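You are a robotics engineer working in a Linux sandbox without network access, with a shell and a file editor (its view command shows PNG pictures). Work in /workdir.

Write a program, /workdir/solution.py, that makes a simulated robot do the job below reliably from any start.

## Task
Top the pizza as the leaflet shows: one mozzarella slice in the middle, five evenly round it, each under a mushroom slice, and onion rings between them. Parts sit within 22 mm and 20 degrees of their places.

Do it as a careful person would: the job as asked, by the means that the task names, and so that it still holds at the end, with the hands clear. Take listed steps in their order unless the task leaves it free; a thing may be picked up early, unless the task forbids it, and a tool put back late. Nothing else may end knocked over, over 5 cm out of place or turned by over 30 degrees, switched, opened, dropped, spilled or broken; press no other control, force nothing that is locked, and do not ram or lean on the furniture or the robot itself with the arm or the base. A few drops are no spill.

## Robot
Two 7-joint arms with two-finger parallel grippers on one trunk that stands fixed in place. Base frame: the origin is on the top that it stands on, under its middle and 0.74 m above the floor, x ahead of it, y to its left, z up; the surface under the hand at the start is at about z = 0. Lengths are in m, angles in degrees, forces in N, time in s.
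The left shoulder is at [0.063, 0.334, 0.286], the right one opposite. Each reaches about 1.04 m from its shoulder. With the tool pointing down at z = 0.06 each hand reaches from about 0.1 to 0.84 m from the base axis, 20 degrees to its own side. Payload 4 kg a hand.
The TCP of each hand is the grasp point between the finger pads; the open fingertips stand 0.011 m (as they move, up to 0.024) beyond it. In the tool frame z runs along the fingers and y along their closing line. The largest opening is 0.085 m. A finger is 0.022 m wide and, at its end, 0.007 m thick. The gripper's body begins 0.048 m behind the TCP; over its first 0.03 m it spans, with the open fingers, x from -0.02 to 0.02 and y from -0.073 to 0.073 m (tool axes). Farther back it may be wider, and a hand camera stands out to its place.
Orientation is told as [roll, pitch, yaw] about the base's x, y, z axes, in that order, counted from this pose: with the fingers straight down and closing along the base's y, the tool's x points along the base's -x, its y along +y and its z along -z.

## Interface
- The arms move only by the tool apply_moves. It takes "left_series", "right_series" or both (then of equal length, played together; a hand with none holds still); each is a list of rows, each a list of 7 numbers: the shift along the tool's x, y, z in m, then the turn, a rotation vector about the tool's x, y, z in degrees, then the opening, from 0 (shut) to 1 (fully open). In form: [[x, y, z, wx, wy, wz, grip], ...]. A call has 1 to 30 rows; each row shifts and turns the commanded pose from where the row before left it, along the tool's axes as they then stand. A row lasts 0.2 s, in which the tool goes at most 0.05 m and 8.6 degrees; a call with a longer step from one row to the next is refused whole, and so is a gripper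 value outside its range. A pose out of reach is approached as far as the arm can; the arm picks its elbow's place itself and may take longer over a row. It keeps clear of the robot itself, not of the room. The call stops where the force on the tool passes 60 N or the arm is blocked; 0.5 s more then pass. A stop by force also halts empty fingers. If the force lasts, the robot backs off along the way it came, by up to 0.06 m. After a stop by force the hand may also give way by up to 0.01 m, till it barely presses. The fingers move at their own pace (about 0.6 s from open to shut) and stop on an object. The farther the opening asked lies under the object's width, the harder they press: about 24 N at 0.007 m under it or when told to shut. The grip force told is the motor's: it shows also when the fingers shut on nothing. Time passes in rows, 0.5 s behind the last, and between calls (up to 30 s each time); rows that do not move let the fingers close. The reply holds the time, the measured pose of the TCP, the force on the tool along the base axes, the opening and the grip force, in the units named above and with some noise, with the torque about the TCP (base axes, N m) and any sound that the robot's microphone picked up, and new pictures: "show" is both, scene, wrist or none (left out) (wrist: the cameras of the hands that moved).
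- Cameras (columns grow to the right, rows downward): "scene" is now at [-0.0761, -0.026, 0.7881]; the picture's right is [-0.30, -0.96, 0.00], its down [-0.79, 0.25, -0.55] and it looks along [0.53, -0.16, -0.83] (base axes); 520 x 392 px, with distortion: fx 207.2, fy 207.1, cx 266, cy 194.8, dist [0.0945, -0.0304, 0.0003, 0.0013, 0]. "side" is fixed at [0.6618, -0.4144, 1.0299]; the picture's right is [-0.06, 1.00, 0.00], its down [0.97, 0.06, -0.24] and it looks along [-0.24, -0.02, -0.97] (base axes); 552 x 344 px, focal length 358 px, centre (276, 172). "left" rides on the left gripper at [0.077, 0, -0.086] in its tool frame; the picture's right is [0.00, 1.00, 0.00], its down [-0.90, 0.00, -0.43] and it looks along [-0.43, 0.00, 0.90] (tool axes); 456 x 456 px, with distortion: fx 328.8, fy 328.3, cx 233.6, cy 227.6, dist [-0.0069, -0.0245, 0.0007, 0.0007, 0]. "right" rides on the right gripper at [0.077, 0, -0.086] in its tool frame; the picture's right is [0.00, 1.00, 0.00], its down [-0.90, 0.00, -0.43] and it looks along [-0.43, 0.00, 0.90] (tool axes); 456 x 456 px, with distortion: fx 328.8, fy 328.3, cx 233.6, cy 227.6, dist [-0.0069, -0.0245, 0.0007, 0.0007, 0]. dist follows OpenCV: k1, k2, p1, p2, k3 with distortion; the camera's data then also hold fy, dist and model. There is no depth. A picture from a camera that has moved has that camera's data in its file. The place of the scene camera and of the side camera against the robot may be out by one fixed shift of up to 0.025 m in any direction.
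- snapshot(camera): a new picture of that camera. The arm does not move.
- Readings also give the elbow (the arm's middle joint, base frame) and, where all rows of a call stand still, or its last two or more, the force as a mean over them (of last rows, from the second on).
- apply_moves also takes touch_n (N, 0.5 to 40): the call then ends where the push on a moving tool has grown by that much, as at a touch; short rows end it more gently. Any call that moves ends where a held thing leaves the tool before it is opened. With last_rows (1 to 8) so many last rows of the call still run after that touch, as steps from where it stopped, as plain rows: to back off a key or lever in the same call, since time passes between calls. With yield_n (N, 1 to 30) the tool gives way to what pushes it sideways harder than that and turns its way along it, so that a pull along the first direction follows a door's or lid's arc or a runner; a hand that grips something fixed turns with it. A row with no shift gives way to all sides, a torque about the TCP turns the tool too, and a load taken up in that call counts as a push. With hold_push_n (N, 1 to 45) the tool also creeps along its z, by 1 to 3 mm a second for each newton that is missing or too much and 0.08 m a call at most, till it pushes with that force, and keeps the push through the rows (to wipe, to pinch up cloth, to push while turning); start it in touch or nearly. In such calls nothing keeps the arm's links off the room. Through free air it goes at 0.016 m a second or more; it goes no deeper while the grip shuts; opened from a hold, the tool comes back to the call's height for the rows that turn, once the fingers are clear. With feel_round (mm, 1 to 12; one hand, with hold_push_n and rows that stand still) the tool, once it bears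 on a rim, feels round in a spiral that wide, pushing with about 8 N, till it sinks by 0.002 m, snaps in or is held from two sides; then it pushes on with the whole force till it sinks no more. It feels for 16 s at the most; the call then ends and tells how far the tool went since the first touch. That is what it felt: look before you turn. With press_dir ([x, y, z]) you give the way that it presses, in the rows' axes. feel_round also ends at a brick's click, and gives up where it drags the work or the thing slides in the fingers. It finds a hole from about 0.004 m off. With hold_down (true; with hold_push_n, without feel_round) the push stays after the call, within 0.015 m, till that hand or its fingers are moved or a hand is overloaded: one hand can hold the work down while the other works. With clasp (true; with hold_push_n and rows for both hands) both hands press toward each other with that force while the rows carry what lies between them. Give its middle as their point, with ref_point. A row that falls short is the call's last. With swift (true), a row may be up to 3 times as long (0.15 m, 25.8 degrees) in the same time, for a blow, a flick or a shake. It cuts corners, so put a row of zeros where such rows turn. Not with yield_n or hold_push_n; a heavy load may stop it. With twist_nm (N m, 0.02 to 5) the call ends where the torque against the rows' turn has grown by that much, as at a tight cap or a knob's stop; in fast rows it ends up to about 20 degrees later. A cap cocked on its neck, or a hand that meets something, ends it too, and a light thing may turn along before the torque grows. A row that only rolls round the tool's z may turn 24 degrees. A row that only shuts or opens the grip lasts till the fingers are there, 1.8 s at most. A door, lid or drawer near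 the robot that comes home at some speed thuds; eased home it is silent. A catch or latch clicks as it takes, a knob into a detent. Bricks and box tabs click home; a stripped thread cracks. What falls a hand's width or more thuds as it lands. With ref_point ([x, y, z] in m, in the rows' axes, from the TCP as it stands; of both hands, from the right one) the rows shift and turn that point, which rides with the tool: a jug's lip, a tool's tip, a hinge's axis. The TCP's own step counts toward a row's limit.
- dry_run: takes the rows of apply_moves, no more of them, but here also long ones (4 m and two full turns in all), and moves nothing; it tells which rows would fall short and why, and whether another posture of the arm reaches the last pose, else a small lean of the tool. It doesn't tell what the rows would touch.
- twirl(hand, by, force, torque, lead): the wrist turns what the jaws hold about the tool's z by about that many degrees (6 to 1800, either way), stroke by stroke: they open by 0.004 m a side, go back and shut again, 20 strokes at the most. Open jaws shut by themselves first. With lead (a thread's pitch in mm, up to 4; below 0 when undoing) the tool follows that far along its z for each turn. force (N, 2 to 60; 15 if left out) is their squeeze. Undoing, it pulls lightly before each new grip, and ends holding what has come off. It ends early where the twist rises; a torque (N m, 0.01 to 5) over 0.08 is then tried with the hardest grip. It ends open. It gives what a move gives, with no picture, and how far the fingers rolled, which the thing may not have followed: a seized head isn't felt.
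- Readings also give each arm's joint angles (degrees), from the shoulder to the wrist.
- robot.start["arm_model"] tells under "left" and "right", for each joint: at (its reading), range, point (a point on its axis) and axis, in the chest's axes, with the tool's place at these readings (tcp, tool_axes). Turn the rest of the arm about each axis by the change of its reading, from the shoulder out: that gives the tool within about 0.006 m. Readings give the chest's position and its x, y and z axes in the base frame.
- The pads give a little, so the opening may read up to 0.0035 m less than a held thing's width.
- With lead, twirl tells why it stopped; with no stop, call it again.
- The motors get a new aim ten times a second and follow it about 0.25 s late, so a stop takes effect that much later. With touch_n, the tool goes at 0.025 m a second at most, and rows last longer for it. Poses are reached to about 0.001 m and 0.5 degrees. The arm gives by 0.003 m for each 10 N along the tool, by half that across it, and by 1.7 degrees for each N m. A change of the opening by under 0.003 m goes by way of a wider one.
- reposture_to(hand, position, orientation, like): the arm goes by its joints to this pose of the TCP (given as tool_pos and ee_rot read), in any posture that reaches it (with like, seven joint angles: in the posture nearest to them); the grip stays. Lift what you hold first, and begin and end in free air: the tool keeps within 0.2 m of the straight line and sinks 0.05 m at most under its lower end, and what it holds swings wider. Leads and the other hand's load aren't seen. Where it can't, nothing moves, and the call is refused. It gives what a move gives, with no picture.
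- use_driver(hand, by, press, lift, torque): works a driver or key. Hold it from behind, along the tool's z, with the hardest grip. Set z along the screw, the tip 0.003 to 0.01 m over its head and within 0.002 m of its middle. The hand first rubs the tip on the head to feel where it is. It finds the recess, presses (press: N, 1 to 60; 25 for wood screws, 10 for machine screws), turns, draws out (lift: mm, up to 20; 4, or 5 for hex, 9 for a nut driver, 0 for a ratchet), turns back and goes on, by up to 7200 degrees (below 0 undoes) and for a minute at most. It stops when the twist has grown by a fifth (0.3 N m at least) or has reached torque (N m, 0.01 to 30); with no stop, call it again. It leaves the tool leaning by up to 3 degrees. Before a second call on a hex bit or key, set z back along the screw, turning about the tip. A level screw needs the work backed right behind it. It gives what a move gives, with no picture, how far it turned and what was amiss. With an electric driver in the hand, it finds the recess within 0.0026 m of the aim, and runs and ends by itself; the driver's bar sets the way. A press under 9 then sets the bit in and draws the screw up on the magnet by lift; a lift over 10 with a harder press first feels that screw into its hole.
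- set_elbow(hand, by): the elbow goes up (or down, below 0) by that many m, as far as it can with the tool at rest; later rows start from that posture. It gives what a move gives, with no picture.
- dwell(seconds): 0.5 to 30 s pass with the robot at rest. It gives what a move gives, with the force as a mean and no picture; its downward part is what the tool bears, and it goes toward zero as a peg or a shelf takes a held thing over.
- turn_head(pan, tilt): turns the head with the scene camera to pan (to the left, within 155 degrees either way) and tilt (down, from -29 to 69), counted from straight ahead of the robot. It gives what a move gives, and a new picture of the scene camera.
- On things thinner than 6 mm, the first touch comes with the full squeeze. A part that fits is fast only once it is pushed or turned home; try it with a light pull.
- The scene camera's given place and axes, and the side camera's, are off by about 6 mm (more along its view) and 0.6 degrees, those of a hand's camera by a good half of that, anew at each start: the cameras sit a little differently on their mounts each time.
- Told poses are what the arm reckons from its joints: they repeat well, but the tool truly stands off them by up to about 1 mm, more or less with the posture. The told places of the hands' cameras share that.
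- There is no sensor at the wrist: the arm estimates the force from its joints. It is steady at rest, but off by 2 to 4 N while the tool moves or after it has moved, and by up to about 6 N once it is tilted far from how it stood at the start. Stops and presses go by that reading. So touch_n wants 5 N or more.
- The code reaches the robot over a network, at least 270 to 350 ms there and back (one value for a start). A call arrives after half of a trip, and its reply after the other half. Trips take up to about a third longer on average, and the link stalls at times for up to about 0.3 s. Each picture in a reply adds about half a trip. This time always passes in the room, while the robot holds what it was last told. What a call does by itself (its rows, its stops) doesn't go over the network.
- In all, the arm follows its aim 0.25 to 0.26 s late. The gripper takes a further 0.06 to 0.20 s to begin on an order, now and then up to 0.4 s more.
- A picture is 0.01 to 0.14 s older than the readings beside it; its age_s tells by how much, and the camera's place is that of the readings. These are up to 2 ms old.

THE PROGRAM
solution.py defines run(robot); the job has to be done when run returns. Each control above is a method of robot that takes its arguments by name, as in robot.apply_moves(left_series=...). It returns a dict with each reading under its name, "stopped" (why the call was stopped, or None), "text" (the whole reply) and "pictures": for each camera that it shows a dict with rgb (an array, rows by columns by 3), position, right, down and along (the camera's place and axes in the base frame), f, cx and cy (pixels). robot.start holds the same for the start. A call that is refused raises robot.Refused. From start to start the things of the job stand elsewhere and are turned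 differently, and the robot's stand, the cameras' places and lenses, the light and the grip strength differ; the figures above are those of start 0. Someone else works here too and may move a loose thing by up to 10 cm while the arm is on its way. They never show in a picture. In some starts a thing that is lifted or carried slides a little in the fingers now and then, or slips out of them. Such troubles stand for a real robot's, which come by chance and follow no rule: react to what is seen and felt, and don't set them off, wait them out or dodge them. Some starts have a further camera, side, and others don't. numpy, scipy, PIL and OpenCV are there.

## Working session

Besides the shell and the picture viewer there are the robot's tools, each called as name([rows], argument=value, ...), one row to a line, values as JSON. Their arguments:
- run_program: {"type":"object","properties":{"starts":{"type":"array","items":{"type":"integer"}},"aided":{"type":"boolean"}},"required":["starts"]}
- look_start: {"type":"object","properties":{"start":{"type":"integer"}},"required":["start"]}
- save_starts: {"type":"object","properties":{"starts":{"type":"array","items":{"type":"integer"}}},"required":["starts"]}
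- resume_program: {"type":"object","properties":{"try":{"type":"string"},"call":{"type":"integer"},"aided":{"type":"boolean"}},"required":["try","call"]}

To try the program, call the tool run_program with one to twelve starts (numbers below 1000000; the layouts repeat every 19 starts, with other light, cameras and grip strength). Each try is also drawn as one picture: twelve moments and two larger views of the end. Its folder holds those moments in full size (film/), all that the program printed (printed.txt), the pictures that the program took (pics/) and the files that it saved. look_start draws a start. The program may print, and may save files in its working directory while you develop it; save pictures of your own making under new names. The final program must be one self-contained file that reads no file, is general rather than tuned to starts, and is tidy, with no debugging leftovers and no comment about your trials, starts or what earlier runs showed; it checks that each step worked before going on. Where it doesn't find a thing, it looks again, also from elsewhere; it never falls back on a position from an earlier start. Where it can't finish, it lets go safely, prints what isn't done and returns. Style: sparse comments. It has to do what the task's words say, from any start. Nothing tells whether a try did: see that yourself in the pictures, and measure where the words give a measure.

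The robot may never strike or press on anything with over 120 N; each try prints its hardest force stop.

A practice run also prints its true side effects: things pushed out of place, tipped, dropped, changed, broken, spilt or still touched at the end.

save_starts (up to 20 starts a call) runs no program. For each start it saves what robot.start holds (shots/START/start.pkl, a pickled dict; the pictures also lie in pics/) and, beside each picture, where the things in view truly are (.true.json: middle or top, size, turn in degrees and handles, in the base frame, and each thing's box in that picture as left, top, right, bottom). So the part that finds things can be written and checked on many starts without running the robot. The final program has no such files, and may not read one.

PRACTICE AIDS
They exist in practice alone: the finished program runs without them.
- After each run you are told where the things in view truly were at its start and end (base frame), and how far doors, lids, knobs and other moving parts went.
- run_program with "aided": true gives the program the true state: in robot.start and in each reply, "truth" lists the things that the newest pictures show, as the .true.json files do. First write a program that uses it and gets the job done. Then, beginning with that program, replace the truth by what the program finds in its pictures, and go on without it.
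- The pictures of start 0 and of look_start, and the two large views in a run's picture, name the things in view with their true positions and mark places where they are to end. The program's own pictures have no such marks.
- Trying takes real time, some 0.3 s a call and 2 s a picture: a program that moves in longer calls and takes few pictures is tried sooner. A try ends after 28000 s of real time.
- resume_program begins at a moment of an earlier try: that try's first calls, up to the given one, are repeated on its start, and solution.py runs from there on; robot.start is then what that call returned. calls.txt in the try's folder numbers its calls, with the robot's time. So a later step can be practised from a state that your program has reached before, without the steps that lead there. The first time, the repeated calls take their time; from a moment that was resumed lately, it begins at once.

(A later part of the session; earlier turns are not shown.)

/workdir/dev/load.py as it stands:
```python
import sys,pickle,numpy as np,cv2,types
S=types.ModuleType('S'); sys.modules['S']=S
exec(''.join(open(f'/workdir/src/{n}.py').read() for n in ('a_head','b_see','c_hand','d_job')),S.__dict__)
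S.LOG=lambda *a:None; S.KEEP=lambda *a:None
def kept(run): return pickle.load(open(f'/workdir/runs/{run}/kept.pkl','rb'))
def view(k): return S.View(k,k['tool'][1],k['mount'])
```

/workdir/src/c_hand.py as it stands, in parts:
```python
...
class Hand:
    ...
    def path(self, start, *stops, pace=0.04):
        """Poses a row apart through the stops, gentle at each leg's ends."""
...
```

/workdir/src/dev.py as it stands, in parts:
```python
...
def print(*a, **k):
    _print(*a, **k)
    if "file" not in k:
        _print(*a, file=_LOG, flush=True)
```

View /workdir/runs/011_start13/film.png

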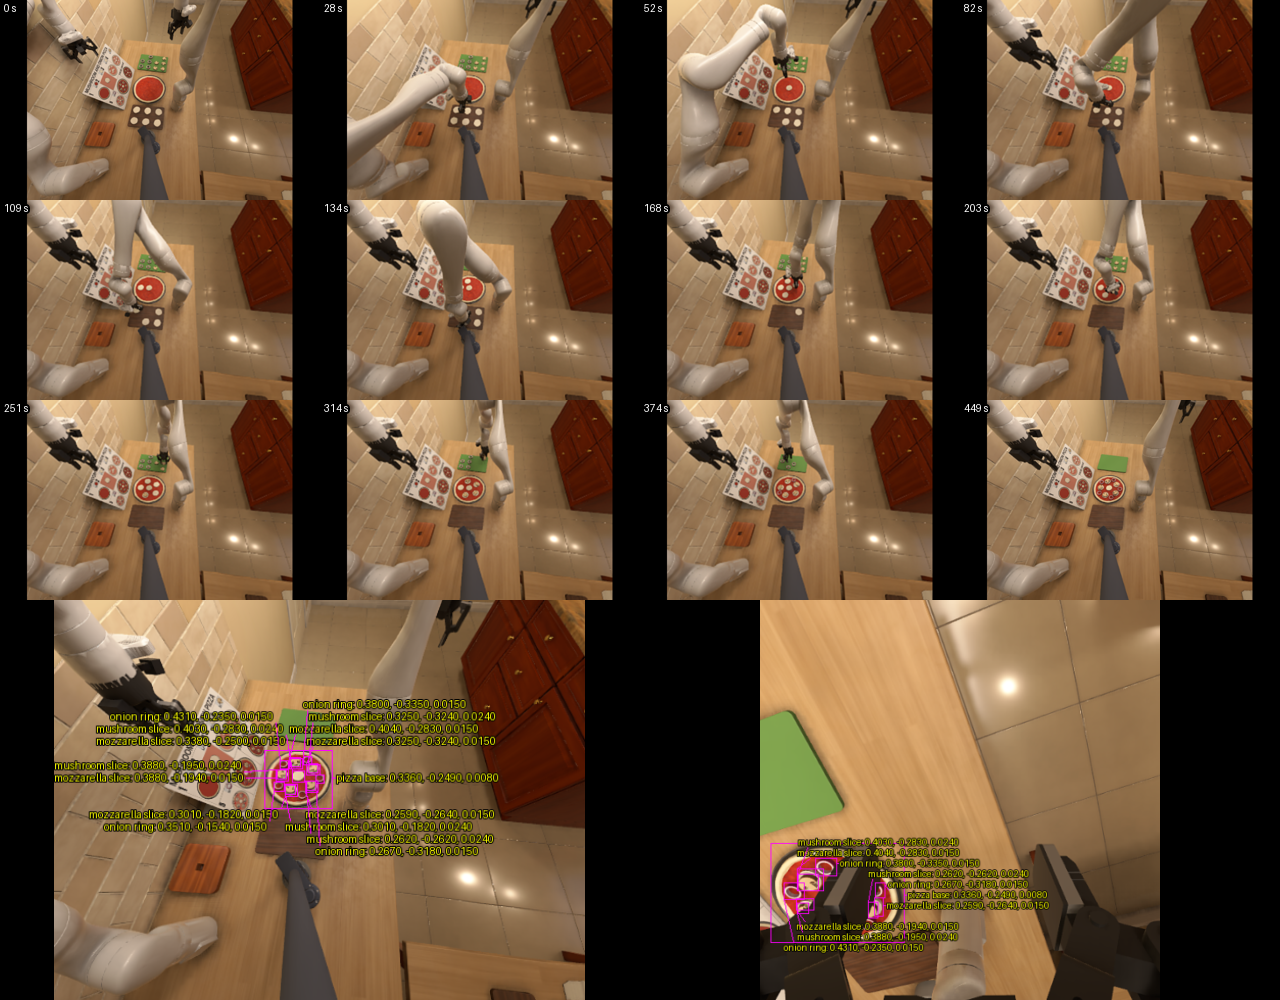

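```bash
cd /workdir && ls runs && for r in 011_start6 011_start13; do echo == $r; grep -E "PLAN|MISSED|FAILED|fall short|NOT SEEN|in hand|hover|calib|no longer|refind|elbow" runs/$r/log.txt | cut -c1-170; done
```

```text
002_start6
003_start6
004_start6
005_start6
006_start0
007_start0
007_start5
008_start11
008_start3
008_start5
009_start6
010_start6
011_start13
011_start6
== 011_start6
elbow [  7  19 -26  88   8  76 145] sw 11 2.2
elbow [-42  22  39  62 -14 100  12] sw 18 13.7
elbow [-17  20 -36  88  12  75 159] sw 15 16.2
calibration [ 0.16  0.37  0.31 -0.06  0.12  0.02] 14 rms 0.17
PLAN left mozzarella slice [346. 261.  22.] slot 0 0 twist 1 -15 lean 0.0 0.0 cost 0.2
   hover [0.  2.6 0. ] -11.0 score 0.93 free dz 2.9 tilt 1.6
   in hand [-1.  -1.  -0.1] 9.2 score 0.86 free dz 0.9 tilt 1.2 sc 0.76
PLAN left mozzarella slice [440. 348.  22.] slot 1 0 twist 27 -36 lean 0.0 0.0 cost 0.7
   hover [-2.2  0.6  0.1] -5.6 score 0.92 free dz 2.6 tilt 1.1
   in hand [-0.9 -1.4 -0. ] 8.7 score 0.81 free dz 1.5 tilt 1.2 sc 0.77
PLAN left mozzarella slice [349. 351.  22.] slot 1 288 twist 58 -71 lean 0.0 0.0 cost 1.7
   hover [-0.1 -0.2  0. ] -11.7 score 0.85 free dz 5.7 tilt 8.6
   in hand [-1.1 -0.8 -0. ] 8.6 score 0.86 free dz 4.2 tilt 5.2 sc 0.92
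elbow [ 30  20 -21  96   8  65  61] sw 9 111.1
PLAN left mozzarella slice [438. 259.  22.] slot 1 144 twist 60 -73 lean 0.0 0.0 cost 1.7
   hover [-1.9  1.   0.1] -6.6 score 0.91 free dz 2.8 tilt 1.2
   in hand [-1.3 -1.4 -0. ] 8.8 score 0.90 free dz 1.3 tilt 1.9 sc 0.94
elbow [ 26  21 -27  96  10  65  66] sw 11 137.1
elbow [-53  20  20  62  -7  99   6] sw 8 147.4
PLAN right mozzarella slice [254. 264.  22.] slot 1 72 twist -57 66 lean 0.0 0.0 cost 4.4
calibration [ 1.14  2.38 -0.67  0.15 -0.1   0.02] 6 rms 0.08
PLAN right mozzarella slice [255. 266.  22.] slot 1 72 twist -57 51 lean 0.0 0.0 cost 1.8
   hover [ 0.2  0.2 -0.1] -4.1 score 0.94 free dz 0.1 tilt 1.2
   in hand: NOT SEEN
elbow [47 25 -5 88  2 68 53] sw 4 187.3
PLAN right mozzarella slice [258. 355.  22.] slot 1 216 twist -144 35 lean 1.5 1.5 cost 6.4
   hover [-0.5 -0.9 -0. ] -3.3 score 0.96 free dz 0.5 tilt 1.1
   in hand: NOT SEEN
PLAN right mushroom slice [ 265. -190.   21.] slot 2 216 twist -16 -19 lean 0.0 0.0 cost 0.1
   hover [ 0.3 -0.7  0.1] -0.2 score 0.93 free dz 2.3 tilt 0.6
   in hand [ 0.  -0.4  0. ] -0.1 score 0.85 free dz -4.2 tilt 4.6 sc 0.92
   MISSED mozzarella slice [291.  74.  20.] 0
PLAN right mushroom slice [ 337. -192.   21.] slot 2 72 twist 12 18 lean 0.0 0.0 cost 0.1
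   hover [-0.4 -0.4  0. ] 0.1 score 0.93 free dz 2.1 tilt 8.5
   in hand [-0.2 -0.1  0. ] -0.2 score 0.82 free dz -3.7 tilt 5.2 sc 0.88
PLAN right mushroom slice [ 335. -259.   21.] slot 2 144 twist 91 83 lean 0.0 0.0 cost 0.8
   hover [-0.2 -0.1  0. ] -0.1 score 0.93 free dz 2.5 tilt 0.4
   in hand [-0.1  0.6  0. ] 0.2 score 0.83 free dz -3.5 tilt 5.1 sc 0.89
elbow [-28  21  39  63 -13 100  12] sw 18 278.0
PLAN left mushroom slice [ 263. -258.   21.] slot 2 288 twist -24 -23 lean 0.0 0.0 cost 2.9
   hover [ 0.8 -0.2  0.1] 0.6 score 0.89 free dz 5.2 tilt 1.1
   in hand [ 0.5 -1.  -0. ] 0.2 score 0.88 free dz -0.6 tilt 5.4 sc 0.87
elbow [ 31  20 -20  96   7  65  17] sw 8 302.1
PLAN left mushroom slice [ 262. -325.   21.] slot 2 0 twist 46 39 lean 0.0 0.0 cost 2.4
   hover [-0.7 -0.5  0.1] -0.3 score 0.87 free dz 4.9 tilt 0.7
   in hand [-0.3 -0.3 -0. ] 0.1 score 0.86 free dz -0.8 tilt 4.9 sc 0.87
PLAN left onion ring [ 409. -194.   22.] slot 3 36 twist -23 -21 lean 0.0 0.0 cost 2.2
   hover [ 0.3 -0.3  0. ] 13.0 score 0.94 free dz 1.1 tilt 0.2
   in hand [-0.3 -1.   0. ] 41.9 score 0.85 free dz 0.8 tilt 0.4 sc 0.86
PLAN left onion ring [ 407. -261.   22.] slot 3 252 twist 27 38 lean 0.0 0.0 cost 4.3
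   hover [-0.1 -0.6  0. ] -12.7 score 0.92 free dz 1.6 tilt 0.7
   in hand [-0.6 -0.6  0. ] 13.4 score 0.70 free dz 0.2 tilt 0.7 sc 0.69
elbow [-57  20  14  61  -5  99   4] sw 5 368.8
PLAN right onion ring [ 405. -329.   22.] slot 3 180 twist 29 28 lean 0.0 0.0 cost 4.7
   hover [ 0.1 -0.5  0. ] -6.8 score 0.94 free dz 0.6 tilt 1.8
   in hand [ 0.3 -0.1  0. ] 19.5 score 0.89 free dz 0.7 tilt 0.3 sc 0.88
PLAN right onion ring [ 479. -263.   22.] slot 3 108 twist -32 -42 lean 0.0 0.0 cost 2.2
   hover [-0.2 -0.7  0. ] 8.7 score 0.93 free dz 0.1 tilt 3.6
   in hand [-0.1 -0.  -0. ] -49.9 score 0.74 free dz 0.6 tilt 0.9 sc 0.75
PLAN right onion ring [ 481. -196.   22.] slot 3 324 twist 40 29 lean 0.0 0.0 cost 2.5
   hover [-0.6  1.   0. ] -15.5 score 0.90 free dz -0.2 tilt 3.1
   in hand [-0.4 -0.2 -0. ] 21.6 score 0.86 free dz 1.0 tilt 0.7 sc 0.85
elbow [-30  20  35  63 -12  99  11] sw 16 441.3
== 011_start13
calibration [ 1.62 -1.76  3.37  0.23 -0.07  0.09] 13 rms 0.28
PLAN left mozzarella slice [171.  13.  22.] slot 0 0 twist 57 -55 lean 0.0 0.0 cost 2.2
   hover [-0.1  0.2 -0.2] 2.6 score 0.94 free dz -1.3 tilt 5.7
   in hand [-1.3  1.6  0.2] -2.4 score 0.71 free dz -2.5 tilt 2.8 sc 0.91
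elbow [63 51 -6 39  4 90 54] sw 6 54.7
PLAN right mozzarella slice [ 169. -113.   22.] slot 1 288 twist -6 7 lean 0.0 0.0 cost 2.6
   MISSED mozzarella slice [ 105. -176.   22.] 1
calibration [ 3.71  3.89 -2.77 -0.18 -0.06 -0.08] 9 rms 0.13
   MISSED mozzarella slice [ 105. -176.   22.] 2
PLAN right mozzarella slice [ 169. -114.   22.] slot 1 0 twist 2 -7 lean 0.2 0.2 cost 0.2
   hover [ 0.5  0.4 -0.2] -5.0 score 0.94 free dz -0.8 tilt 0.9
   in hand [0.2 1.2 0.2] -8.0 score 0.67 free dz -2.6 tilt 2.5 sc 0.75
elbow [-23  12 -46 111   9  66  -4] sw 10 103.5
PLAN right mozzarella slice [233. -50.  22.] slot 1 288 twist 68 -53 lean 0.0 0.0 cost 1.5
   hover [ 0.1 -0.1 -0.2] 1.6 score 0.90 free dz -1.5 tilt 6.3
   in hand [0.9 0.7 0.2] 1.2 score 0.65 free dz -2.5 tilt 2.0 sc 0.75
PLAN right mozzarella slice [107. -51.  22.] slot 1 72 twist -61 14 lean 0.0 0.0 cost 2.0
   hover [ 0.4 -0.2 -0.2] 1.3 score 0.94 free dz -0.6 tilt 1.2
   in hand [-0.6  0.8  0.2] 0.6 score 0.70 free dz -2.2 tilt 2.3 sc 0.79
elbow [-21  12 -43 111   8  65   3] sw 10 148.3
PLAN right mozzarella slice [  43. -114.   22.] slot 1 216 twist 159 44 lean 4.5 4.5 cost 8.1
   hover [-0.2  0.1 -0.1] -5.4 score 0.95 free dz -0.5 tilt 1.2
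   in hand [-0.5  1.1  0.1] -1.9 score 0.64 free dz -2.4 tilt 1.4 sc 0.69
elbow [-22  12 -44 110   9  66  42] sw 10 179.6
PLAN right mozzarella slice [ 106. -177.   22.] slot 1 144 twist 0 147 lean 15.0 9.9 cost 13.2
   hover [-1.   0.8 -0.3] -0.5 score 0.87 free dz -1.3 tilt 0.6
   in hand [-0.7 -0.   0.2] -2.7 score 0.66 free dz -3.7 tilt 16.8 sc 0.89
elbow [-19  11 -40 111   8  66 122] sw 9 213.2
PLAN right mushroom slice [ 480. -432.   21.] slot 2 72 twist -83 -94 lean 0.0 0.0 cost 0.8
   hover [ 0.4 -2.7  0. ] -0.6 score 0.94 free dz 1.3 tilt 0.6
   in hand [0.6 0.5 0. ] -0.0 score 0.72 free dz -5.5 tilt 4.6 sc 0.92
PLAN right mushroom slice [ 476. -533.   21.] slot 2 288 twist -25 -35 lean 0.0 0.0 cost 0.2
   hover [-1.6 -0.5  0. ] -0.2 score 0.94 free dz 1.4 tilt 1.3
   in hand [-0.5  0.9  0. ] 0.5 score 0.71 free dz -4.9 tilt 4.6 sc 0.87
PLAN right mushroom slice [ 430. -484.   21.] slot 2 216 twist 85 79 lean 0.0 0.0 cost 0.7
   hover [-0.6  0.6  0. ] -0.1 score 0.94 free dz 1.0 tilt 0.2
   in hand [0.3 0.6 0. ] 0.1 score 0.69 free dz -5.9 tilt 4.4 sc 0.87
PLAN right mushroom slice [ 528. -484.   21.] slot 2 144 twist -11 -10 lean 0.0 5.3 cost 1.3
   hover [-0.6 -0.4  0. ] -0.5 score 0.94 free dz 0.9 tilt 0.8
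   in hand: NOT SEEN
PLAN right mushroom slice [ 522. -583.   21.] slot 2 0 twist 44 23 lean 0.0 0.0 cost 0.3
   hover [-0.7 -0.7  0. ] 0.4 score 0.93 free dz 1.2 tilt 1.0
   in hand [-0.6  1.   0. ] 1.0 score 0.73 free dz -4.9 tilt 5.3 sc 0.88
PLAN right onion ring [ 626. -485.   22.] slot 3 252 twist 25 28 lean 0.0 0.0 cost 1.7
   hover [ 1.1 -0.2 -0. ] 0.2 score 0.94 free dz -1.0 tilt 3.6
   in hand [-1.1  0.8  0. ] -0.2 score 0.78 free dz -0.5 tilt 0.5 sc 0.78
PLAN right onion ring [ 587. -337.   22.] slot 3 36 twist -34 -40 lean 0.0 0.0 cost 2.1
   hover [ 0.4 -0.  -0. ] -0.0 score 0.95 free dz -0.6 tilt 0.3
   in hand [-0.1  0.9  0.1] -0.3 score 0.86 free dz -0.8 tilt 0.4 sc 0.88
PLAN right onion ring [ 580. -436.   22.] slot 3 108 twist 27 30 lean 0.0 3.0 cost 2.5
the onion ring is no longer where it was
PLAN right onion ring [ 633. -386.   22.] slot 3 108 twist 24 30 lean 0.0 3.0 cost 2.5
   hover [ 0.9 -0.4 -0. ] 0.0 score 0.94 free dz -0.5 tilt 3.5
   in hand [-0.5  0.7  0.1] -1.8 score 0.91 free dz -0.8 tilt 3.4 sc 0.91
PLAN right onion ring [ 531. -451.   22.] slot 3 324 twist 29 84 lean 0.0 0.0 cost 2.6
   hover [-0.4 -0.7 -0. ] -0.1 score 0.95 free dz -0.6 tilt 0.6
   in hand [-0.1  0.1 -0. ] 40.5 score 0.87 free dz 1.2 tilt 1.4 sc 0.88
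PLAN right onion ring [ 535. -385.   22.] slot 3 180 twist -24 -49 lean 0.0 6.8 cost 3.8
   hover [-0.4 -0.2 -0. ] -0.0 score 0.95 free dz -0.5 tilt 0.2
   in hand [0.2 0.7 0.1] 4.5 score 0.81 free dz -0.7 tilt 6.9 sc 0.82
elbow [-42  22  39  62 -13 100  12] sw 18 448.9
```

run_program(starts=[0,1,2,3,4,5,7,8], aided=true)

```text
start 0: the program ran to its end; ended at 421 s after 193 calls; force stops 0; side effects: none; picture: runs/012_start0/film.png
truly, at the start (base frame, m): pizza base middle [0.487, -0.336, 0.008], turned -43.0 degrees; mozzarella slice middle [0.207, -0.161, 0.017], turned 154.0 degrees; mozzarella slice middle [0.268, -0.224, 0.017], turned -139.0 degrees; mozzarella slice middle [0.271, -0.098, 0.017], turned -72.0 degrees; mozzarella slice middle [0.333, -0.161, 0.017], turned -5.0 degrees; mozzarella slice middle [0.336, -0.035, 0.017], turned 62.0 degrees; mozzarella slice middle [0.397, -0.098, 0.017], turned 129.0 degrees; mushroom slice middle [0.569, -0.559, 0.017], turned 157.0 degrees; mushroom slice middle [0.618, -0.606, 0.017], turned -136.0 degrees; mushroom slice middle [0.667, -0.653, 0.017], turned -69.0 degrees; mushroom slice middle [0.618, -0.508, 0.017], turned -2.0 degrees; mushroom slice middle [0.668, -0.554, 0.017], turned 65.0 degrees; onion ring middle [0.668, -0.455, 0.017], turned 157.0 degrees; onion ring middle [0.717, -0.501, 0.017], turned -136.0 degrees; onion ring middle [0.767, -0.548, 0.017], turned -69.0 degrees; onion ring middle [0.717, -0.402, 0.017], turned -2.0 degrees
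truly, at the end (base frame, m): pizza base middle [0.487, -0.336, 0.008], turned -43.0 degrees; mozzarella slice middle [0.475, -0.408, 0.015], turned -49.0 degrees; mozzarella slice middle [0.452, -0.268, 0.015], turned -39.0 degrees; mozzarella slice middle [0.539, -0.281, 0.015], turned -52.0 degrees; mozzarella slice middle [0.485, -0.332, 0.015], turned -49.0 degrees; mozzarella slice middle [0.411, -0.347, 0.015], turned -43.0 degrees; mozzarella slice middle [0.552, -0.369, 0.015], turned -46.0 degrees; mushroom slice middle [0.475, -0.409, 0.024], turned 171.0 degrees; mushroom slice middle [0.552, -0.37, 0.024], turned -118.0 degrees; mushroom slice middle [0.538, -0.284, 0.024], turned -46.0 degrees; mushroom slice middle [0.452, -0.266, 0.024], turned 27.0 degrees; mushroom slice middle [0.411, -0.346, 0.024], turned 98.0 degrees; onion ring middle [0.401, -0.293, 0.015], turned -154.0 degrees; onion ring middle [0.529, -0.421, 0.015], turned -119.0 degrees; onion ring middle [0.502, -0.241, 0.015], turned -63.0 degrees; onion ring middle [0.582, -0.321, 0.015], turned -23.0 degrees
The pizza is topped.

start 1: the program ran to its end; ended at 426 s after 193 calls; force stops 0; side effects: none; picture: runs/012_start1/film.png
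truly, at the start (base frame, m): pizza base middle [0.346, 0.039, 0.008], turned -88.0 degrees; mozzarella slice middle [0.272, 0.362, 0.017], turned 107.0 degrees; mozzarella slice middle [0.267, 0.275, 0.017], turned 174.0 degrees; mozzarella slice middle [0.362, 0.357, 0.017], turned -119.0 degrees; mozzarella slice middle [0.357, 0.269, 0.017], turned -52.0 degrees; mozzarella slice middle [0.452, 0.352, 0.017], turned 15.0 degrees; mozzarella slice middle [0.446, 0.264, 0.017], turned 82.0 degrees; mushroom slice middle [0.262, -0.182, 0.017], turned 110.0 degrees; mushroom slice middle [0.262, -0.25, 0.017], turned 177.0 degrees; mushroom slice middle [0.262, -0.318, 0.017], turned -116.0 degrees; mushroom slice middle [0.334, -0.182, 0.017], turned -49.0 degrees; mushroom slice middle [0.334, -0.25, 0.017], turned 18.0 degrees; onion ring middle [0.406, -0.182, 0.017], turned 110.0 degrees; onion ring middle [0.406, -0.25, 0.017], turned 177.0 degrees; onion ring middle [0.406, -0.318, 0.017], turned -116.0 degrees; onion ring middle [0.478, -0.182, 0.017], turned -49.0 degrees
truly, at the end (base frame, m): pizza base middle [0.346, 0.039, 0.008], turned -88.0 degrees; mozzarella slice middle [0.285, -0.004, 0.015], turned -90.0 degrees; mozzarella slice middle [0.368, 0.109, 0.015], turned -88.0 degrees; mozzarella slice middle [0.422, 0.038, 0.015], turned -94.0 degrees; mozzarella slice middle [0.347, 0.038, 0.015], turned -89.0 degrees; mozzarella slice middle [0.287, 0.082, 0.015], turned -90.0 degrees; mozzarella slice middle [0.37, -0.035, 0.015], turned -90.0 degrees; mushroom slice middle [0.284, -0.007, 0.024], turned 126.0 degrees; mushroom slice middle [0.369, -0.032, 0.024], turned -162.0 degrees; mushroom slice middle [0.421, 0.037, 0.024],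 turned -91.0 degrees; mushroom slice middle [0.37, 0.108, 0.024], turned -18.0 degrees; mushroom slice middle [0.285, 0.082, 0.024], turned 54.0 degrees; onion ring middle [0.426, 0.093, 0.015], turned 130.0 degrees; onion ring middle [0.251, 0.037, 0.015], turned 163.0 degrees; onion ring middle [0.422, -0.018, 0.015], turned -79.0 degrees; onion ring middle [0.318, -0.055, 0.015], turned -36.0 degrees
The pizza is topped.

start 2: the program ran to its end; ended at 468 s after 210 calls; force stops 0; side effects: none; picture: runs/012_start2/film.png
truly, at the start (base frame, m): pizza base middle [0.365, 0.029, 0.008], turned -89.0 degrees; mozzarella slice middle [0.253, 0.335, 0.017], turned 110.0 degrees; mozzarella slice middle [0.254, 0.247, 0.017], turned 177.0 degrees; mozzarella slice middle [0.343, 0.336, 0.017], turned -116.0 degrees; mozzarella slice middle [0.344, 0.248, 0.017], turned -49.0 degrees; mozzarella slice middle [0.433, 0.337, 0.017], turned 18.0 degrees; mozzarella slice middle [0.434, 0.249, 0.017], turned 85.0 degrees; mushroom slice middle [0.264, -0.18, 0.017], turned 110.0 degrees; mushroom slice middle [0.264, -0.248, 0.017], turned 177.0 degrees; mushroom slice middle [0.263, -0.316, 0.017], turned -116.0 degrees; mushroom slice middle [0.335, -0.181, 0.017], turned -49.0 degrees; mushroom slice middle [0.336, -0.249, 0.017], turned 18.0 degrees; onion ring middle [0.408, -0.181, 0.017], turned 110.0 degrees; onion ring middle [0.407, -0.249, 0.017], turned 177.0 degrees; onion ring middle [0.407, -0.317, 0.017], turned -116.0 degrees; onion ring middle [0.48, -0.181, 0.017], turned -49.0 degrees
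truly, at the end (base frame, m): pizza base middle [0.365, 0.029, 0.008], turned -89.0 degrees; mozzarella slice middle [0.303, -0.014, 0.015], turned -87.0 degrees; mozzarella slice middle [0.388, 0.1, 0.015], turned -89.0 degrees; mozzarella slice middle [0.441, 0.028, 0.015], turned -91.0 degrees; mozzarella slice middle [0.365, 0.029, 0.015], turned -91.0 degrees; mozzarella slice middle [0.387, -0.042, 0.015], turned 117.0 degrees; mozzarella slice middle [0.305, 0.072, 0.015], turned -91.0 degrees; mushroom slice middle [0.302, -0.016, 0.024], turned 125.0 degrees; mushroom slice middle [0.386, -0.042, 0.024], turned -162.0 degrees; mushroom slice middle [0.44, 0.027, 0.024], turned -90.0 degrees; mushroom slice middle [0.388, 0.099, 0.024], turned -18.0 degrees; mushroom slice middle [0.305, 0.074, 0.024], turned 54.0 degrees; onion ring middle [0.337, -0.062, 0.015], turned 120.0 degrees; onion ring middle [0.445, 0.085, 0.015], turned -162.0 degrees; onion ring middle [0.269, 0.029, 0.015], turned -59.0 degrees; onion ring middle [0.443, -0.03, 0.015], turned -43.0 degrees
the mozzarella slice slipped out of the fingers
The pizza is topped.

start 3: the program ran to its end; ended at 423 s after 193 calls; force stops 0; side effects: none; picture: runs/012_start3/film.png
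truly, at the start (base frame, m): pizza base middle [0.399, -0.246, 0.008], turned -45.0 degrees; mozzarella slice middle [0.126, -0.087, 0.017], turned 157.0 degrees; mozzarella slice middle [0.19, -0.147, 0.017], turned -136.0 degrees; mozzarella slice middle [0.188, -0.021, 0.017], turned -69.0 degrees; mozzarella slice middle [0.251, -0.082, 0.017], turned -2.0 degrees; mozzarella slice middle [0.249, 0.044, 0.017], turned 65.0 degrees; mozzarella slice middle [0.313, -0.016, 0.017], turned 132.0 degrees; mushroom slice middle [0.491, -0.473, 0.017], turned 155.0 degrees; mushroom slice middle [0.538, -0.521, 0.017], turned -138.0 degrees; mushroom slice middle [0.586, -0.57, 0.017], turned -71.0 degrees; mushroom slice middle [0.542, -0.423, 0.017], turned -4.0 degrees; mushroom slice middle [0.59, -0.471, 0.017], turned 63.0 degrees; onion ring middle [0.593, -0.372, 0.017], turned 155.0 degrees; onion ring middle [0.641, -0.42, 0.017], turned -138.0 degrees; onion ring middle [0.689, -0.468, 0.017], turned -71.0 degrees; onion ring middle [0.643, -0.321, 0.017], turned -4.0 degrees
truly, at the end (base frame, m): pizza base middle [0.399, -0.246, 0.008], turned -45.0 degrees; mozzarella slice middle [0.388, -0.322, 0.015], turned -44.0 degrees; mozzarella slice middle [0.328, -0.258, 0.015], turned 99.0 degrees; mozzarella slice middle [0.453, -0.192, 0.015], turned -47.0 degrees; mozzarella slice middle [0.403, -0.247, 0.015], turned -41.0 degrees; mozzarella slice middle [0.365, -0.182, 0.015], turned -42.0 degrees; mozzarella slice middle [0.467, -0.281, 0.015], turned -46.0 degrees; mushroom slice middle [0.39, -0.32, 0.024], turned 171.0 degrees; mushroom slice middle [0.466, -0.28, 0.024], turned -117.0 degrees; mushroom slice middle [0.454, -0.193, 0.024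], turned -44.0 degrees; mushroom slice middle [0.364, -0.178, 0.024], turned 27.0 degrees; mushroom slice middle [0.326, -0.258, 0.024], turned 100.0 degrees; onion ring middle [0.332, -0.316, 0.015], turned 141.0 degrees; onion ring middle [0.314, -0.205, 0.015], turned -91.0 degrees; onion ring middle [0.444, -0.331, 0.015], turned -57.0 degrees; onion ring middle [0.495, -0.231, 0.015], turned 6.0 degrees
The pizza is topped.

start 4: the program ran to its end; ended at 434 s after 196 calls; force stops 0; side effects: none; picture: runs/012_start4/film.png
truly, at the start (base frame, m): pizza base middle [0.417, -0.247, 0.008], turned -45.0 degrees; mozzarella slice middle [0.117, -0.116, 0.017], turned 159.0 degrees; mozzarella slice middle [0.183, -0.174, 0.017], turned -134.0 degrees; mozzarella slice middle [0.177, -0.048, 0.017], turned -67.0 degrees; mozzarella slice middle [0.243, -0.106, 0.017], turned 0.0 degrees; mozzarella slice middle [0.236, 0.019, 0.017], turned 67.0 degrees; mozzarella slice middle [0.302, -0.039, 0.017], turned 134.0 degrees; mushroom slice middle [0.491, -0.473, 0.017], turned 155.0 degrees; mushroom slice middle [0.538, -0.521, 0.017], turned -138.0 degrees; mushroom slice middle [0.586, -0.57, 0.017], turned -71.0 degrees; mushroom slice middle [0.542, -0.423, 0.017], turned -4.0 degrees; mushroom slice middle [0.59, -0.471, 0.017], turned 63.0 degrees; onion ring middle [0.593, -0.372, 0.017], turned 155.0 degrees; onion ring middle [0.641, -0.42, 0.017], turned -138.0 degrees; onion ring middle [0.689, -0.468, 0.017], turned -71.0 degrees; onion ring middle [0.643, -0.321, 0.017], turned -4.0 degrees
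truly, at the end (base frame, m): pizza base middle [0.417, -0.247, 0.008], turned -45.0 degrees; mozzarella slice middle [0.404, -0.323, 0.015], turned -44.0 degrees; mozzarella slice middle [0.384, -0.18, 0.015], turned -45.0 degrees; mozzarella slice middle [0.343, -0.258, 0.015], turned -42.0 degrees; mozzarella slice middle [0.417, -0.245, 0.015], turned -43.0 degrees; mozzarella slice middle [0.472, -0.195, 0.015], turned -44.0 degrees; mozzarella slice middle [0.484, -0.282, 0.015], turned -46.0 degrees; mushroom slice middle [0.404, -0.322, 0.024], turned 171.0 degrees; mushroom slice middle [0.483, -0.282, 0.024], turned -117.0 degrees; mushroom slice middle [0.471, -0.195, 0.024], turned -46.0 degrees; mushroom slice middle [0.384, -0.18, 0.024], turned 26.0 degrees; mushroom slice middle [0.342, -0.259, 0.024], turned 99.0 degrees; onion ring middle [0.434, -0.153, 0.015], turned 173.0 degrees; onion ring middle [0.461, -0.333, 0.015], turned -126.0 degrees; onion ring middle [0.332, -0.203, 0.015], turned -25.0 degrees; onion ring middle [0.512, -0.234, 0.015], turned 5.0 degrees
the mozzarella slice is no longer where it was
The pizza is topped.

start 5: the program ran to its end; ended at 415 s after 199 calls; force stops 0; side effects: none; picture: runs/012_start5/film.png
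truly, at the start (base frame, m): pizza base middle [0.443, -0.231, 0.008], turned -46.0 degrees; mozzarella slice middle [0.147, -0.066, 0.017], turned 157.0 degrees; mozzarella slice middle [0.212, -0.125, 0.017], turned -136.0 degrees; mozzarella slice middle [0.208, 0.001, 0.017], turned -69.0 degrees; mozzarella slice middle [0.272, -0.059, 0.017], turned -2.0 degrees; mozzarella slice middle [0.269, 0.067, 0.017], turned 65.0 degrees; mozzarella slice middle [0.333, 0.007, 0.017], turned 132.0 degrees; mushroom slice middle [0.526, -0.438, 0.017], turned 155.0 degrees; mushroom slice middle [0.574, -0.486, 0.017], turned -138.0 degrees; mushroom slice middle [0.622, -0.535, 0.017], turned -71.0 degrees; mushroom slice middle [0.577, -0.388, 0.017], turned -4.0 degrees; mushroom slice middle [0.626, -0.436, 0.017], turned 63.0 degrees; onion ring middle [0.628, -0.337, 0.017], turned 155.0 degrees; onion ring middle [0.676, -0.385, 0.017], turned -138.0 degrees; onion ring middle [0.724, -0.433, 0.017], turned -71.0 degrees; onion ring middle [0.679, -0.286, 0.017], turned -4.0 degrees
truly, at the end (base frame, m): pizza base middle [0.443, -0.231, 0.008], turned -46.0 degrees; mozzarella slice middle [0.432, -0.306, 0.015], turned -43.0 degrees; mozzarella slice middle [0.409, -0.165, 0.015], turned -46.0 degrees; mozzarella slice middle [0.496, -0.176, 0.015], turned -44.0 degrees; mozzarella slice middle [0.442, -0.225, 0.015], turned -42.0 degrees; mozzarella slice middle [0.37, -0.243, 0.015], turned -46.0 degrees; mozzarella slice middle [0.509, -0.264, 0.015], turned -46.0 degrees; mushroom slice middle [0.431, -0.305, 0.024], turned 171.0 degrees; mushroom slice middle [0.511, -0.264, 0.024], turned -117.0 degrees; mushroom slice middle [0.496, -0.177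, 0.024], turned -45.0 degrees; mushroom slice middle [0.408, -0.165, 0.024], turned 27.0 degrees; mushroom slice middle [0.368, -0.244, 0.024], turned 99.0 degrees; onion ring middle [0.357, -0.187, 0.015], turned -168.0 degrees; onion ring middle [0.458, -0.135, 0.015], turned -114.0 degrees; onion ring middle [0.487, -0.317, 0.015], turned -60.0 degrees; onion ring middle [0.538, -0.216, 0.015], turned 4.0 degrees
the mozzarella slice slipped out of the fingers
The pizza is topped.

start 7: the program ran to its end; ended at 476 s after 210 calls; force stops 0; side effects: none; picture: runs/012_start7/film.png
truly, at the start (base frame, m): pizza base middle [0.341, 0.032, 0.008], turned -90.0 degrees; mozzarella slice middle [0.257, 0.349, 0.017], turned 115.0 degrees; mozzarella slice middle [0.264, 0.261, 0.017], turned -178.0 degrees; mozzarella slice middle [0.347, 0.356, 0.017], turned -111.0 degrees; mozzarella slice middle [0.354, 0.268, 0.017], turned -44.0 degrees; mozzarella slice middle [0.437, 0.364, 0.017], turned 23.0 degrees; mozzarella slice middle [0.444, 0.276, 0.017], turned 90.0 degrees; mushroom slice middle [0.262, -0.182, 0.017], turned 110.0 degrees; mushroom slice middle [0.262, -0.25, 0.017], turned 177.0 degrees; mushroom slice middle [0.262, -0.318, 0.017], turned -116.0 degrees; mushroom slice middle [0.334, -0.182, 0.017], turned -49.0 degrees; mushroom slice middle [0.334, -0.25, 0.017], turned 18.0 degrees; onion ring middle [0.406, -0.182, 0.017], turned 110.0 degrees; onion ring middle [0.406, -0.25, 0.017], turned 177.0 degrees; onion ring middle [0.406, -0.318, 0.017], turned -116.0 degrees; onion ring middle [0.478, -0.182, 0.017], turned -49.0 degrees
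truly, at the end (base frame, m): pizza base middle [0.341, 0.032, 0.008], turned -90.0 degrees; mozzarella slice middle [0.28, 0.078, 0.015], turned -87.0 degrees; mozzarella slice middle [0.278, -0.013, 0.015], turned -90.0 degrees; mozzarella slice middle [0.367, 0.102, 0.015], turned -88.0 degrees; mozzarella slice middle [0.34, 0.032, 0.015], turned -91.0 degrees; mozzarella slice middle [0.416, 0.029, 0.015], turned -92.0 degrees; mozzarella slice middle [0.364, -0.042, 0.015], turned -91.0 degrees; mushroom slice middle [0.279, -0.011, 0.024], turned 125.0 degrees; mushroom slice middle [0.363, -0.038, 0.024], turned -164.0 degrees; mushroom slice middle [0.416, 0.03, 0.024], turned -91.0 degrees; mushroom slice middle [0.366, 0.104, 0.024], turned -19.0 degrees; mushroom slice middle [0.281, 0.078, 0.024], turned 53.0 degrees; onion ring middle [0.42, 0.086, 0.015], turned 131.0 degrees; onion ring middle [0.31, -0.06, 0.015], turned -170.0 degrees; onion ring middle [0.243, 0.031, 0.015], turned -55.0 degrees; onion ring middle [0.417, -0.027, 0.015], turned -25.0 degrees
the mozzarella slice slipped out of the fingers
The pizza is topped.

start 8: the program ran to its end; ended at 445 s after 197 calls; force stops 0; side effects: none; picture: runs/012_start8/film.png
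truly, at the start (base frame, m): pizza base middle [0.354, 0.032, 0.008], turned -88.0 degrees; mozzarella slice middle [0.27, 0.352, 0.017], turned 107.0 degrees; mozzarella slice middle [0.264, 0.264, 0.017], turned 174.0 degrees; mozzarella slice middle [0.36, 0.346, 0.017], turned -119.0 degrees; mozzarella slice middle [0.354, 0.258, 0.017], turned -52.0 degrees; mozzarella slice middle [0.449, 0.341, 0.017], turned 15.0 degrees; mozzarella slice middle [0.444, 0.253, 0.017], turned 82.0 degrees; mushroom slice middle [0.262, -0.182, 0.017], turned 110.0 degrees; mushroom slice middle [0.262, -0.25, 0.017], turned 177.0 degrees; mushroom slice middle [0.262, -0.318, 0.017], turned -116.0 degrees; mushroom slice middle [0.334, -0.182, 0.017], turned -49.0 degrees; mushroom slice middle [0.334, -0.25, 0.017], turned 18.0 degrees; onion ring middle [0.406, -0.182, 0.017], turned 110.0 degrees; onion ring middle [0.406, -0.25, 0.017], turned 177.0 degrees; onion ring middle [0.406, -0.318, 0.017], turned -116.0 degrees; onion ring middle [0.478, -0.182, 0.017], turned -49.0 degrees
truly, at the end (base frame, m): pizza base middle [0.354, 0.032, 0.008], turned -88.0 degrees; mozzarella slice middle [0.292, -0.012, 0.015], turned -91.0 degrees; mozzarella slice middle [0.376, 0.101, 0.015], turned -91.0 degrees; mozzarella slice middle [0.427, 0.03, 0.015], turned -96.0 degrees; mozzarella slice middle [0.353, 0.031, 0.015], turned -91.0 degrees; mozzarella slice middle [0.293, 0.074, 0.015], turned -91.0 degrees; mozzarella slice middle [0.376, -0.04, 0.015], turned -91.0 degrees; mushroom slice middle [0.293, -0.012, 0.024], turned 125.0 degrees; mushroom slice middle [0.374, -0.039, 0.024], turned -162.0 degrees; mushroom slice middle [0.427, 0.03, 0.024], turned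 -91.0 degrees; mushroom slice middle [0.378, 0.103, 0.024], turned -19.0 degrees; mushroom slice middle [0.292, 0.076, 0.024], turned 54.0 degrees; onion ring middle [0.431, 0.088, 0.015], turned 136.0 degrees; onion ring middle [0.259, 0.033, 0.015], turned 175.0 degrees; onion ring middle [0.43, -0.027, 0.015], turned -77.0 degrees; onion ring middle [0.323, -0.06, 0.015], turned -28.0 degrees
The pizza is topped.
```

```bash
cd /workdir; for r in 012_start2 012_start5 012_start7; do echo == $r; grep -n -B12 -A26 "slipped" runs/$r/log.txt | grep -v "dry run" | sed 's/miss.*sw/sw/' | cut -c1-200; done; grep -hE "FAILED|fall short|refind" runs/012*/log.txt | cut -c1-200 | sort | uniq -c; grep -h MISSED runs/012*/log.txt | wc -l
```

```text
== 012_start2
76-elbow [ 66  22  31  95 -12  67 -18] sw 12 89.5
78-PLAN left mozzarella slice [434. 338.  22.] slot 1 144 twist 36 -28 lean 0.0 0.0 cost 0.7
80-left at [434. 338.  53.] tw 36 sw 19 t 94.2 
81-PIC 10
82-   hover [-0.1 -0.7 -0.1] -3.3 score 0.94 free dz 0.2 tilt 1.3
83-left at [434. 337.  34.] tw 36 sw 19 t 96.3 
84-   grip 0.0536 9.8
85-left at [306.  73.  57.] tw -28 sw 4 t 102.9 stopped in row 20 (left hand): the held thing left the tool; the commanded pose is now the measured one
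86-FAILED MOVE 681] left joints allow a turn about the tool's z of: [210.0, -270.0] chest position: [-0.0, 0.0, 0.2857] chest axes: [[1.0, 0.0, 0.0], [0.0, 1.0, 0.0], [0.0, 0.0, 1.0]] head pan, tilt: 
87-   carried 0.05 0.0
88:the mozzarella slice slipped out of the fingers
90-left at [306.  73. 270.] tw -29 sw 2 t 107.4 
91-PIC 11
92-   mozzarella slice [(321, 107, 20, -77, 0.95), (365, 28, 20, -88, 0.96), (442, 28, 20, -88, 0.96)]
93-   mushroom slice []
94-   onion ring []
96-left at [366.  28. 240.] tw -29 sw 5 t 110.8 
97-PIC 12
98-pizza [365.2  28.1  10. ] share 0.95
99-   mozzarella slice [(365, 28, 20, -93, 0.95), (321, 107, 20, 79, 0.9), (441, 28, 20, -93, 0.95)]
100-   mushroom slice []
101-   onion ring []
103-PLAN left mozzarella slice [321. 107.  20.] slot 1 288 twist 135 -26 lean 0.0 0.0 cost 2.5
105-left at [321. 107.  51.] tw 135 sw 23 t 119.2 
106-PIC 13
107-   hover [ 1.4 -0.3 -0.1] -1.5 score 0.74 free dz -4.7 tilt 5.2
108-left at [322. 107.  32.] tw 135 sw 22 t 121.4 
109-   grip 0.0531 8.0
110-left at [388. -43.  58.] tw -26 sw 2 t 129.1 
111-   carried 0.0531 8.3
112-PIC 14
113-   in hand: NOT SEEN
114-   sauce edge 47 of 47
== 012_start5
158-   onion ring []
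160-PLAN right mozzarella slice [146. -66.  22.] slot 1 216 twist 47 -94 lean 0.0 0.0 cost 1.9
162-right at [146. -66.  53.] tw 47 sw 11 t 170.3 
163-PIC 22
164-   hover [1.3 0.7 0.1] -6.1 score 0.95 free dz 0.8 tilt 1.1
165-right at [147. -66.  34.] tw 47 sw 10 t 172.3 
166-   grip 0.0535 12.0
167-right at [ 406. -273.   58.] tw -82 sw 1 t 177.8 stopped in row 18 (right hand): the held thing left the tool; the commanded pose is now the measured one
168-FAILED MOVE ] right joints allow a turn about the tool's z of: [240.0, -270.0] chest position: [0.0, 0.0, 0.2857] chest axes: [[1.0, 0.0, 0.0], [0.0, 1.0, 0.0], [0.0, 0.0, 1.0]] head pan, tilt: [-
169-   carried 0.0502 0.1
170:the mozzarella slice slipped out of the fingers
172-right at [ 296. -131.  268.] tw -18 sw 1 t 182.1 
173-PIC 23
174-   MISSED mozzarella slice [ 370. -243.   20.] 0
175-   mozzarella slice [(240, -114, 22, -55, 0.95), (370, -243, 20, -54, 0.94), (409, -166, 20, -52, 0.94), (443, -226, 20, -42, 0.96)]
176-   mushroom slice []
177-   onion ring []
179-right at [ 444. -232.  240.] tw -18 sw 2 t 185.7 
180-PIC 24
181-pizza [ 443.7 -231.1   10. ] share 0.93
182-   mozzarella slice [(409, -166, 20, -50, 0.94), (443, -226, 20, -44, 0.95), (371, -243, 20, -46, 0.83), (497, -176, 20, -46, 0.96), (511, -264, 20, -45, 0.95)]
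183-   mushroom slice []
184-   onion ring []
186-PLAN right mozzarella slice [ 240. -114.   22.] slot 1 216 twist -31 26 lean 0.0 0.0 cost 0.6
188-right at [ 240. -114.   53.] tw -31 sw 2 t 190.5 
189-PIC 25
190-   hover [-0. -0.  0.] -1.0 score 0.87 free dz -2.3 tilt 9.0
191-right at [ 240. -114.   34.] tw -31 sw 2 t 192.6 
192-   grip 0.0528 9.9
193-right at [ 432. -305.   58.] tw 26 sw 7 t 198.1 
194-   carried 0.0528 10.4
195-PIC 26
196-   in hand [0.1 0.8 0. ] 154.7 score 0.79 free dz -1.7 tilt 2.7 sc 0.87
== 012_start7
53-   onion ring []
55-PLAN left mozzarella slice [347. 356.  22.] slot 1 72 twist -34 21 lean 0.0 0.0 cost 0.6
57-left at [347. 356.  53.] tw -34 sw 0 t 74.0 
58-PIC 7
59-   hover [ 0.   0.5 -0.1] -3.1 score 0.93 free dz -0.1 tilt 1.5
60-left at [347. 356.  34.] tw -34 sw 0 t 76.0 
61-   grip 0.0528 9.2
62-left at [366. 101.  58.] tw 21 sw 5 t 80.5 stopped in row 12 (left hand): the held thing left the tool; the commanded pose is now the measured one
63-FAILED MOVE 679] left joints allow a turn about the tool's z of: [260.0, -230.0] chest position: [-0.0, 0.0, 0.2857] chest axes: [[1.0, 0.0, 0.0], [0.0, 1.0, 0.0], [0.0, 0.0, 1.0]] head pan, tilt: 
64-   carried 0.0497 0.1
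65:the mozzarella slice slipped out of the fingers
67-left at [368. 135. 270.] tw 16 sw 3 t 84.8 
68-PIC 8
69-   mozzarella slice [(264, 261, 22, 120, 0.91), (359, 262, 22, -109, 0.94), (444, 275, 22, 87, 0.96), (340, 30, 20, -89, 0.9)]
70-   mushroom slice []
71-   onion ring []
73-left at [341.  30. 240.] tw 16 sw 3 t 88.3 
74-PIC 9
75-pizza [341.7  30.2  10. ] share 0.90
76-   mozzarella slice [(341, 31, 20, -92, 0.93)]
77-   mushroom slice []
78-   onion ring []
80-PLAN left mozzarella slice [359. 262.  22.] slot 1 72 twist -20 21 lean 0.0 0.0 cost 0.4
82-left at [359. 262.  53.] tw -20 sw 3 t 93.8 
83-PIC 10
84-   hover [-0.   0.1 -0.1] 4.2 score 0.94 free dz -0.2 tilt 1.5
85-left at [359. 262.  34.] tw -20 sw 3 t 95.9 
86-   grip 0.0536 9.3
87-left at [366. 101.  57.] tw 21 sw 9 t 100.1 
88-   carried 0.0536 10.0
89-PIC 11
90-   in hand [-0.4  0.6  0.2] -3.3 score 0.65 free dz -2.6 tilt 1.9 sc 0.79
91-   sauce edge 51 of 54
      1 FAILED MOVE 679] left joints allow a turn about the tool's z of: [260.0, -230.0] chest position: [-0.0, 0.0, 0.2857] chest axes: [[1.0, 0.0, 0.0], [0.0, 1.0, 0.0], [0.0, 0.0, 1.0]] head pan, tilt: [6.
      1 FAILED MOVE 681] left joints allow a turn about the tool's z of: [210.0, -270.0] chest position: [-0.0, 0.0, 0.2857] chest axes: [[1.0, 0.0, 0.0], [0.0, 1.0, 0.0], [0.0, 0.0, 1.0]] head pan, tilt: [6.
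      1 FAILED MOVE ] right joints allow a turn about the tool's z of: [240.0, -270.0] chest position: [0.0, 0.0, 0.2857] chest axes: [[1.0, 0.0, 0.0], [0.0, 1.0, 0.0], [0.0, 0.0, 1.0]] head pan, tilt: [-16.5
11
```

```bash
cd /workdir && cat > dev/inhand.py <<'E'
"""True pose of the held part in the tool's axes at each picture taken with a part in the hand."""
import sys,re; sys.path.insert(0,'/workdir/dev')
from load import *
for run in sys.argv[1:]:
    K=kept(run); out=[]
    for i,k in enumerate(K):
        if k['width']>0.0555 or not k['truth']: continue
        T=k['truth'] if isinstance(k['truth'],list) else k['truth']['things']
        p,R=k['tool']
        best=min(T,key=lambda t:np.linalg.norm(np.array(t['centre'])-p-R[:,2]*.017))
        d=R.T@(np.array(best['centre'])-p)*1000
        if np.linalg.norm(d)<40: out.append('%d:%s(%.0f,%.0f,%.0f)'%(i,best['name'][:2],*d))
    print(run,' '.join(out))
print(best)
E
python3 dev/inhand.py $(ls runs | grep -E "^01[12]")
```

```text
011_start13 5:mo(-0,0,17) 11:mo(1,0,17) 14:mo(0,0,17) 17:mo(0,-0,16) 20:mo(1,0,17) 25:mo(0,0,19) 28:mu(-1,0,21) 32:mu(-2,-0,19) 35:mu(0,-0,20) 38:mu(-1,0,21) 42:mu(-1,-0,20) 45:on(-0,-1,20) 48:on(-1,-0,21) 56:on(0,0,20) 59:on(0,0,20)
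011_start6 5:mo(-0,-0,17) 8:mo(-0,-1,17) 11:mo(1,-0,17) 14:mo(0,-1,17) 20:mo(1,-0,16) 23:mo(-0,0,18) 27:mu(0,0,20) 30:mu(-1,0,20) 33:mu(-1,0,20) 36:mu(1,0,20) 39:mu(-0,0,19) 42:on(-0,0,21) 45:on(-0,0,21) 48:on(-0,0,20) 55:on(-2,-0,21)
012_start0 8:mo(-1,-0,17) 11:mo(-0,-0,16) 14:mo(-0,0,17) 17:mo(-0,-1,17) 20:mo(0,0,17) 23:mo(-1,-0,17) 27:mu(-1,-1,20) 31:mu(-1,0,20) 34:mu(-1,-0,19) 37:mu(-0,0,22) 40:mu(-1,-0,19) 43:on(-1,-0,20) 46:on(-0,-0,21) 49:on(-1,1,19) 55:on(0,0,20)
012_start1 5:mo(0,0,18) 8:mo(1,-0,18) 11:mo(0,0,17) 14:mo(2,-0,18) 17:mo(1,-0,19) 20:mo(0,-0,18) 24:mu(0,0,20) 27:mu(1,-0,21) 30:mu(-0,1,20) 33:mu(1,-0,19) 36:mu(0,0,21) 39:on(1,1,20) 42:on(-0,1,21) 45:on(-0,-0,21) 51:on(-0,0,21)
012_start2 5:mo(-0,-0,17) 8:mo(-0,-0,17) 14:mo(-1,-0,18) 17:mo(0,1,17) 20:mo(1,-1,19) 23:mo(-1,0,19) 27:mu(0,-0,19) 30:mu(1,1,20) 33:mu(-0,-0,19) 36:mu(-0,-1,20) 39:mu(-0,-0,20) 42:on(0,-0,20) 45:on(0,-0,21) 48:on(1,1,20) 58:on(0,1,20)
012_start3 8:mo(-0,-0,17) 11:mo(-0,-0,18) 14:mo(0,0,17) 17:mo(0,-0,17) 20:mo(0,0,17) 23:mo(-0,0,17) 27:mu(-0,0,20) 30:mu(-3,-0,20) 33:mu(-1,-0,20) 36:mu(0,-1,19) 39:mu(-0,-1,19) 42:on(-1,0,21) 48:on(-1,-0,20) 51:on(-2,0,21) 54:on(-1,-0,21)
012_start4 8:mo(-0,-1,17) 11:mo(-0,0,17) 16:mo(-0,-1,17) 19:mo(1,-0,17) 22:mo(-1,0,17) 25:mo(-1,0,18) 28:mu(1,0,20) 32:mu(-1,-0,21) 35:mu(-2,-0,19) 38:mu(-0,0,20) 42:mu(-1,-0,19) 45:on(-1,-0,20) 48:on(-2,0,21) 51:on(0,0,20) 56:on(0,-1,39) 57:on(-1,-1,20)
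012_start5 8:mo(-0,0,17) 11:mo(0,-0,18) 14:mo(1,0,17) 17:mo(-1,-1,17) 20:mo(1,-0,18) 26:mo(-1,0,18) 29:mu(0,1,19) 33:mu(-0,1,19) 36:mu(-1,0,20) 39:mu(-1,-0,20) 42:mu(-0,-0,20) 45:on(-1,0,20) 48:on(-1,-0,20) 51:on(0,0,20) 57:on(-1,0,21)
012_start7 5:mo(-1,-1,17) 11:mo(-1,-1,17) 14:mo(1,0,17) 17:mo(1,1,18) 23:mo(-1,0,17) 26:mo(-2,-0,18) 30:mu(-1,0,19) 33:mu(-2,-0,19) 36:mu(-1,-0,19) 39:mu(-1,-0,20) 42:mu(-0,-0,20) 45:on(-1,0,21) 48:on(-0,-0,21) 51:on(-1,1,21) 54:on(-1,0,21)
012_start8 5:mo(-1,1,17) 8:mo(-0,-0,17) 11:mo(-1,-0,17) 15:mo(1,-0,17) 19:mo(-1,0,18) 22:mo(-1,0,17) 26:mu(-3,1,19) 29:mu(-2,-0,20) 32:mu(-2,-0,20) 35:mu(-2,-0,19) 38:mu(-2,0,20) 41:on(-2,0,20) 44:on(-1,-0,21) 47:on(-2,0,21) 53:on(-0,-0,20)
{'name': 'mushroom slice', 'centre': [0.292, 0.076, 0.024], 'size': [0.045, 0.039, 0.009], 'yaw': 54.0, 'tilt': 0, 'foot_top_z': [0.02, 0.029]}
```

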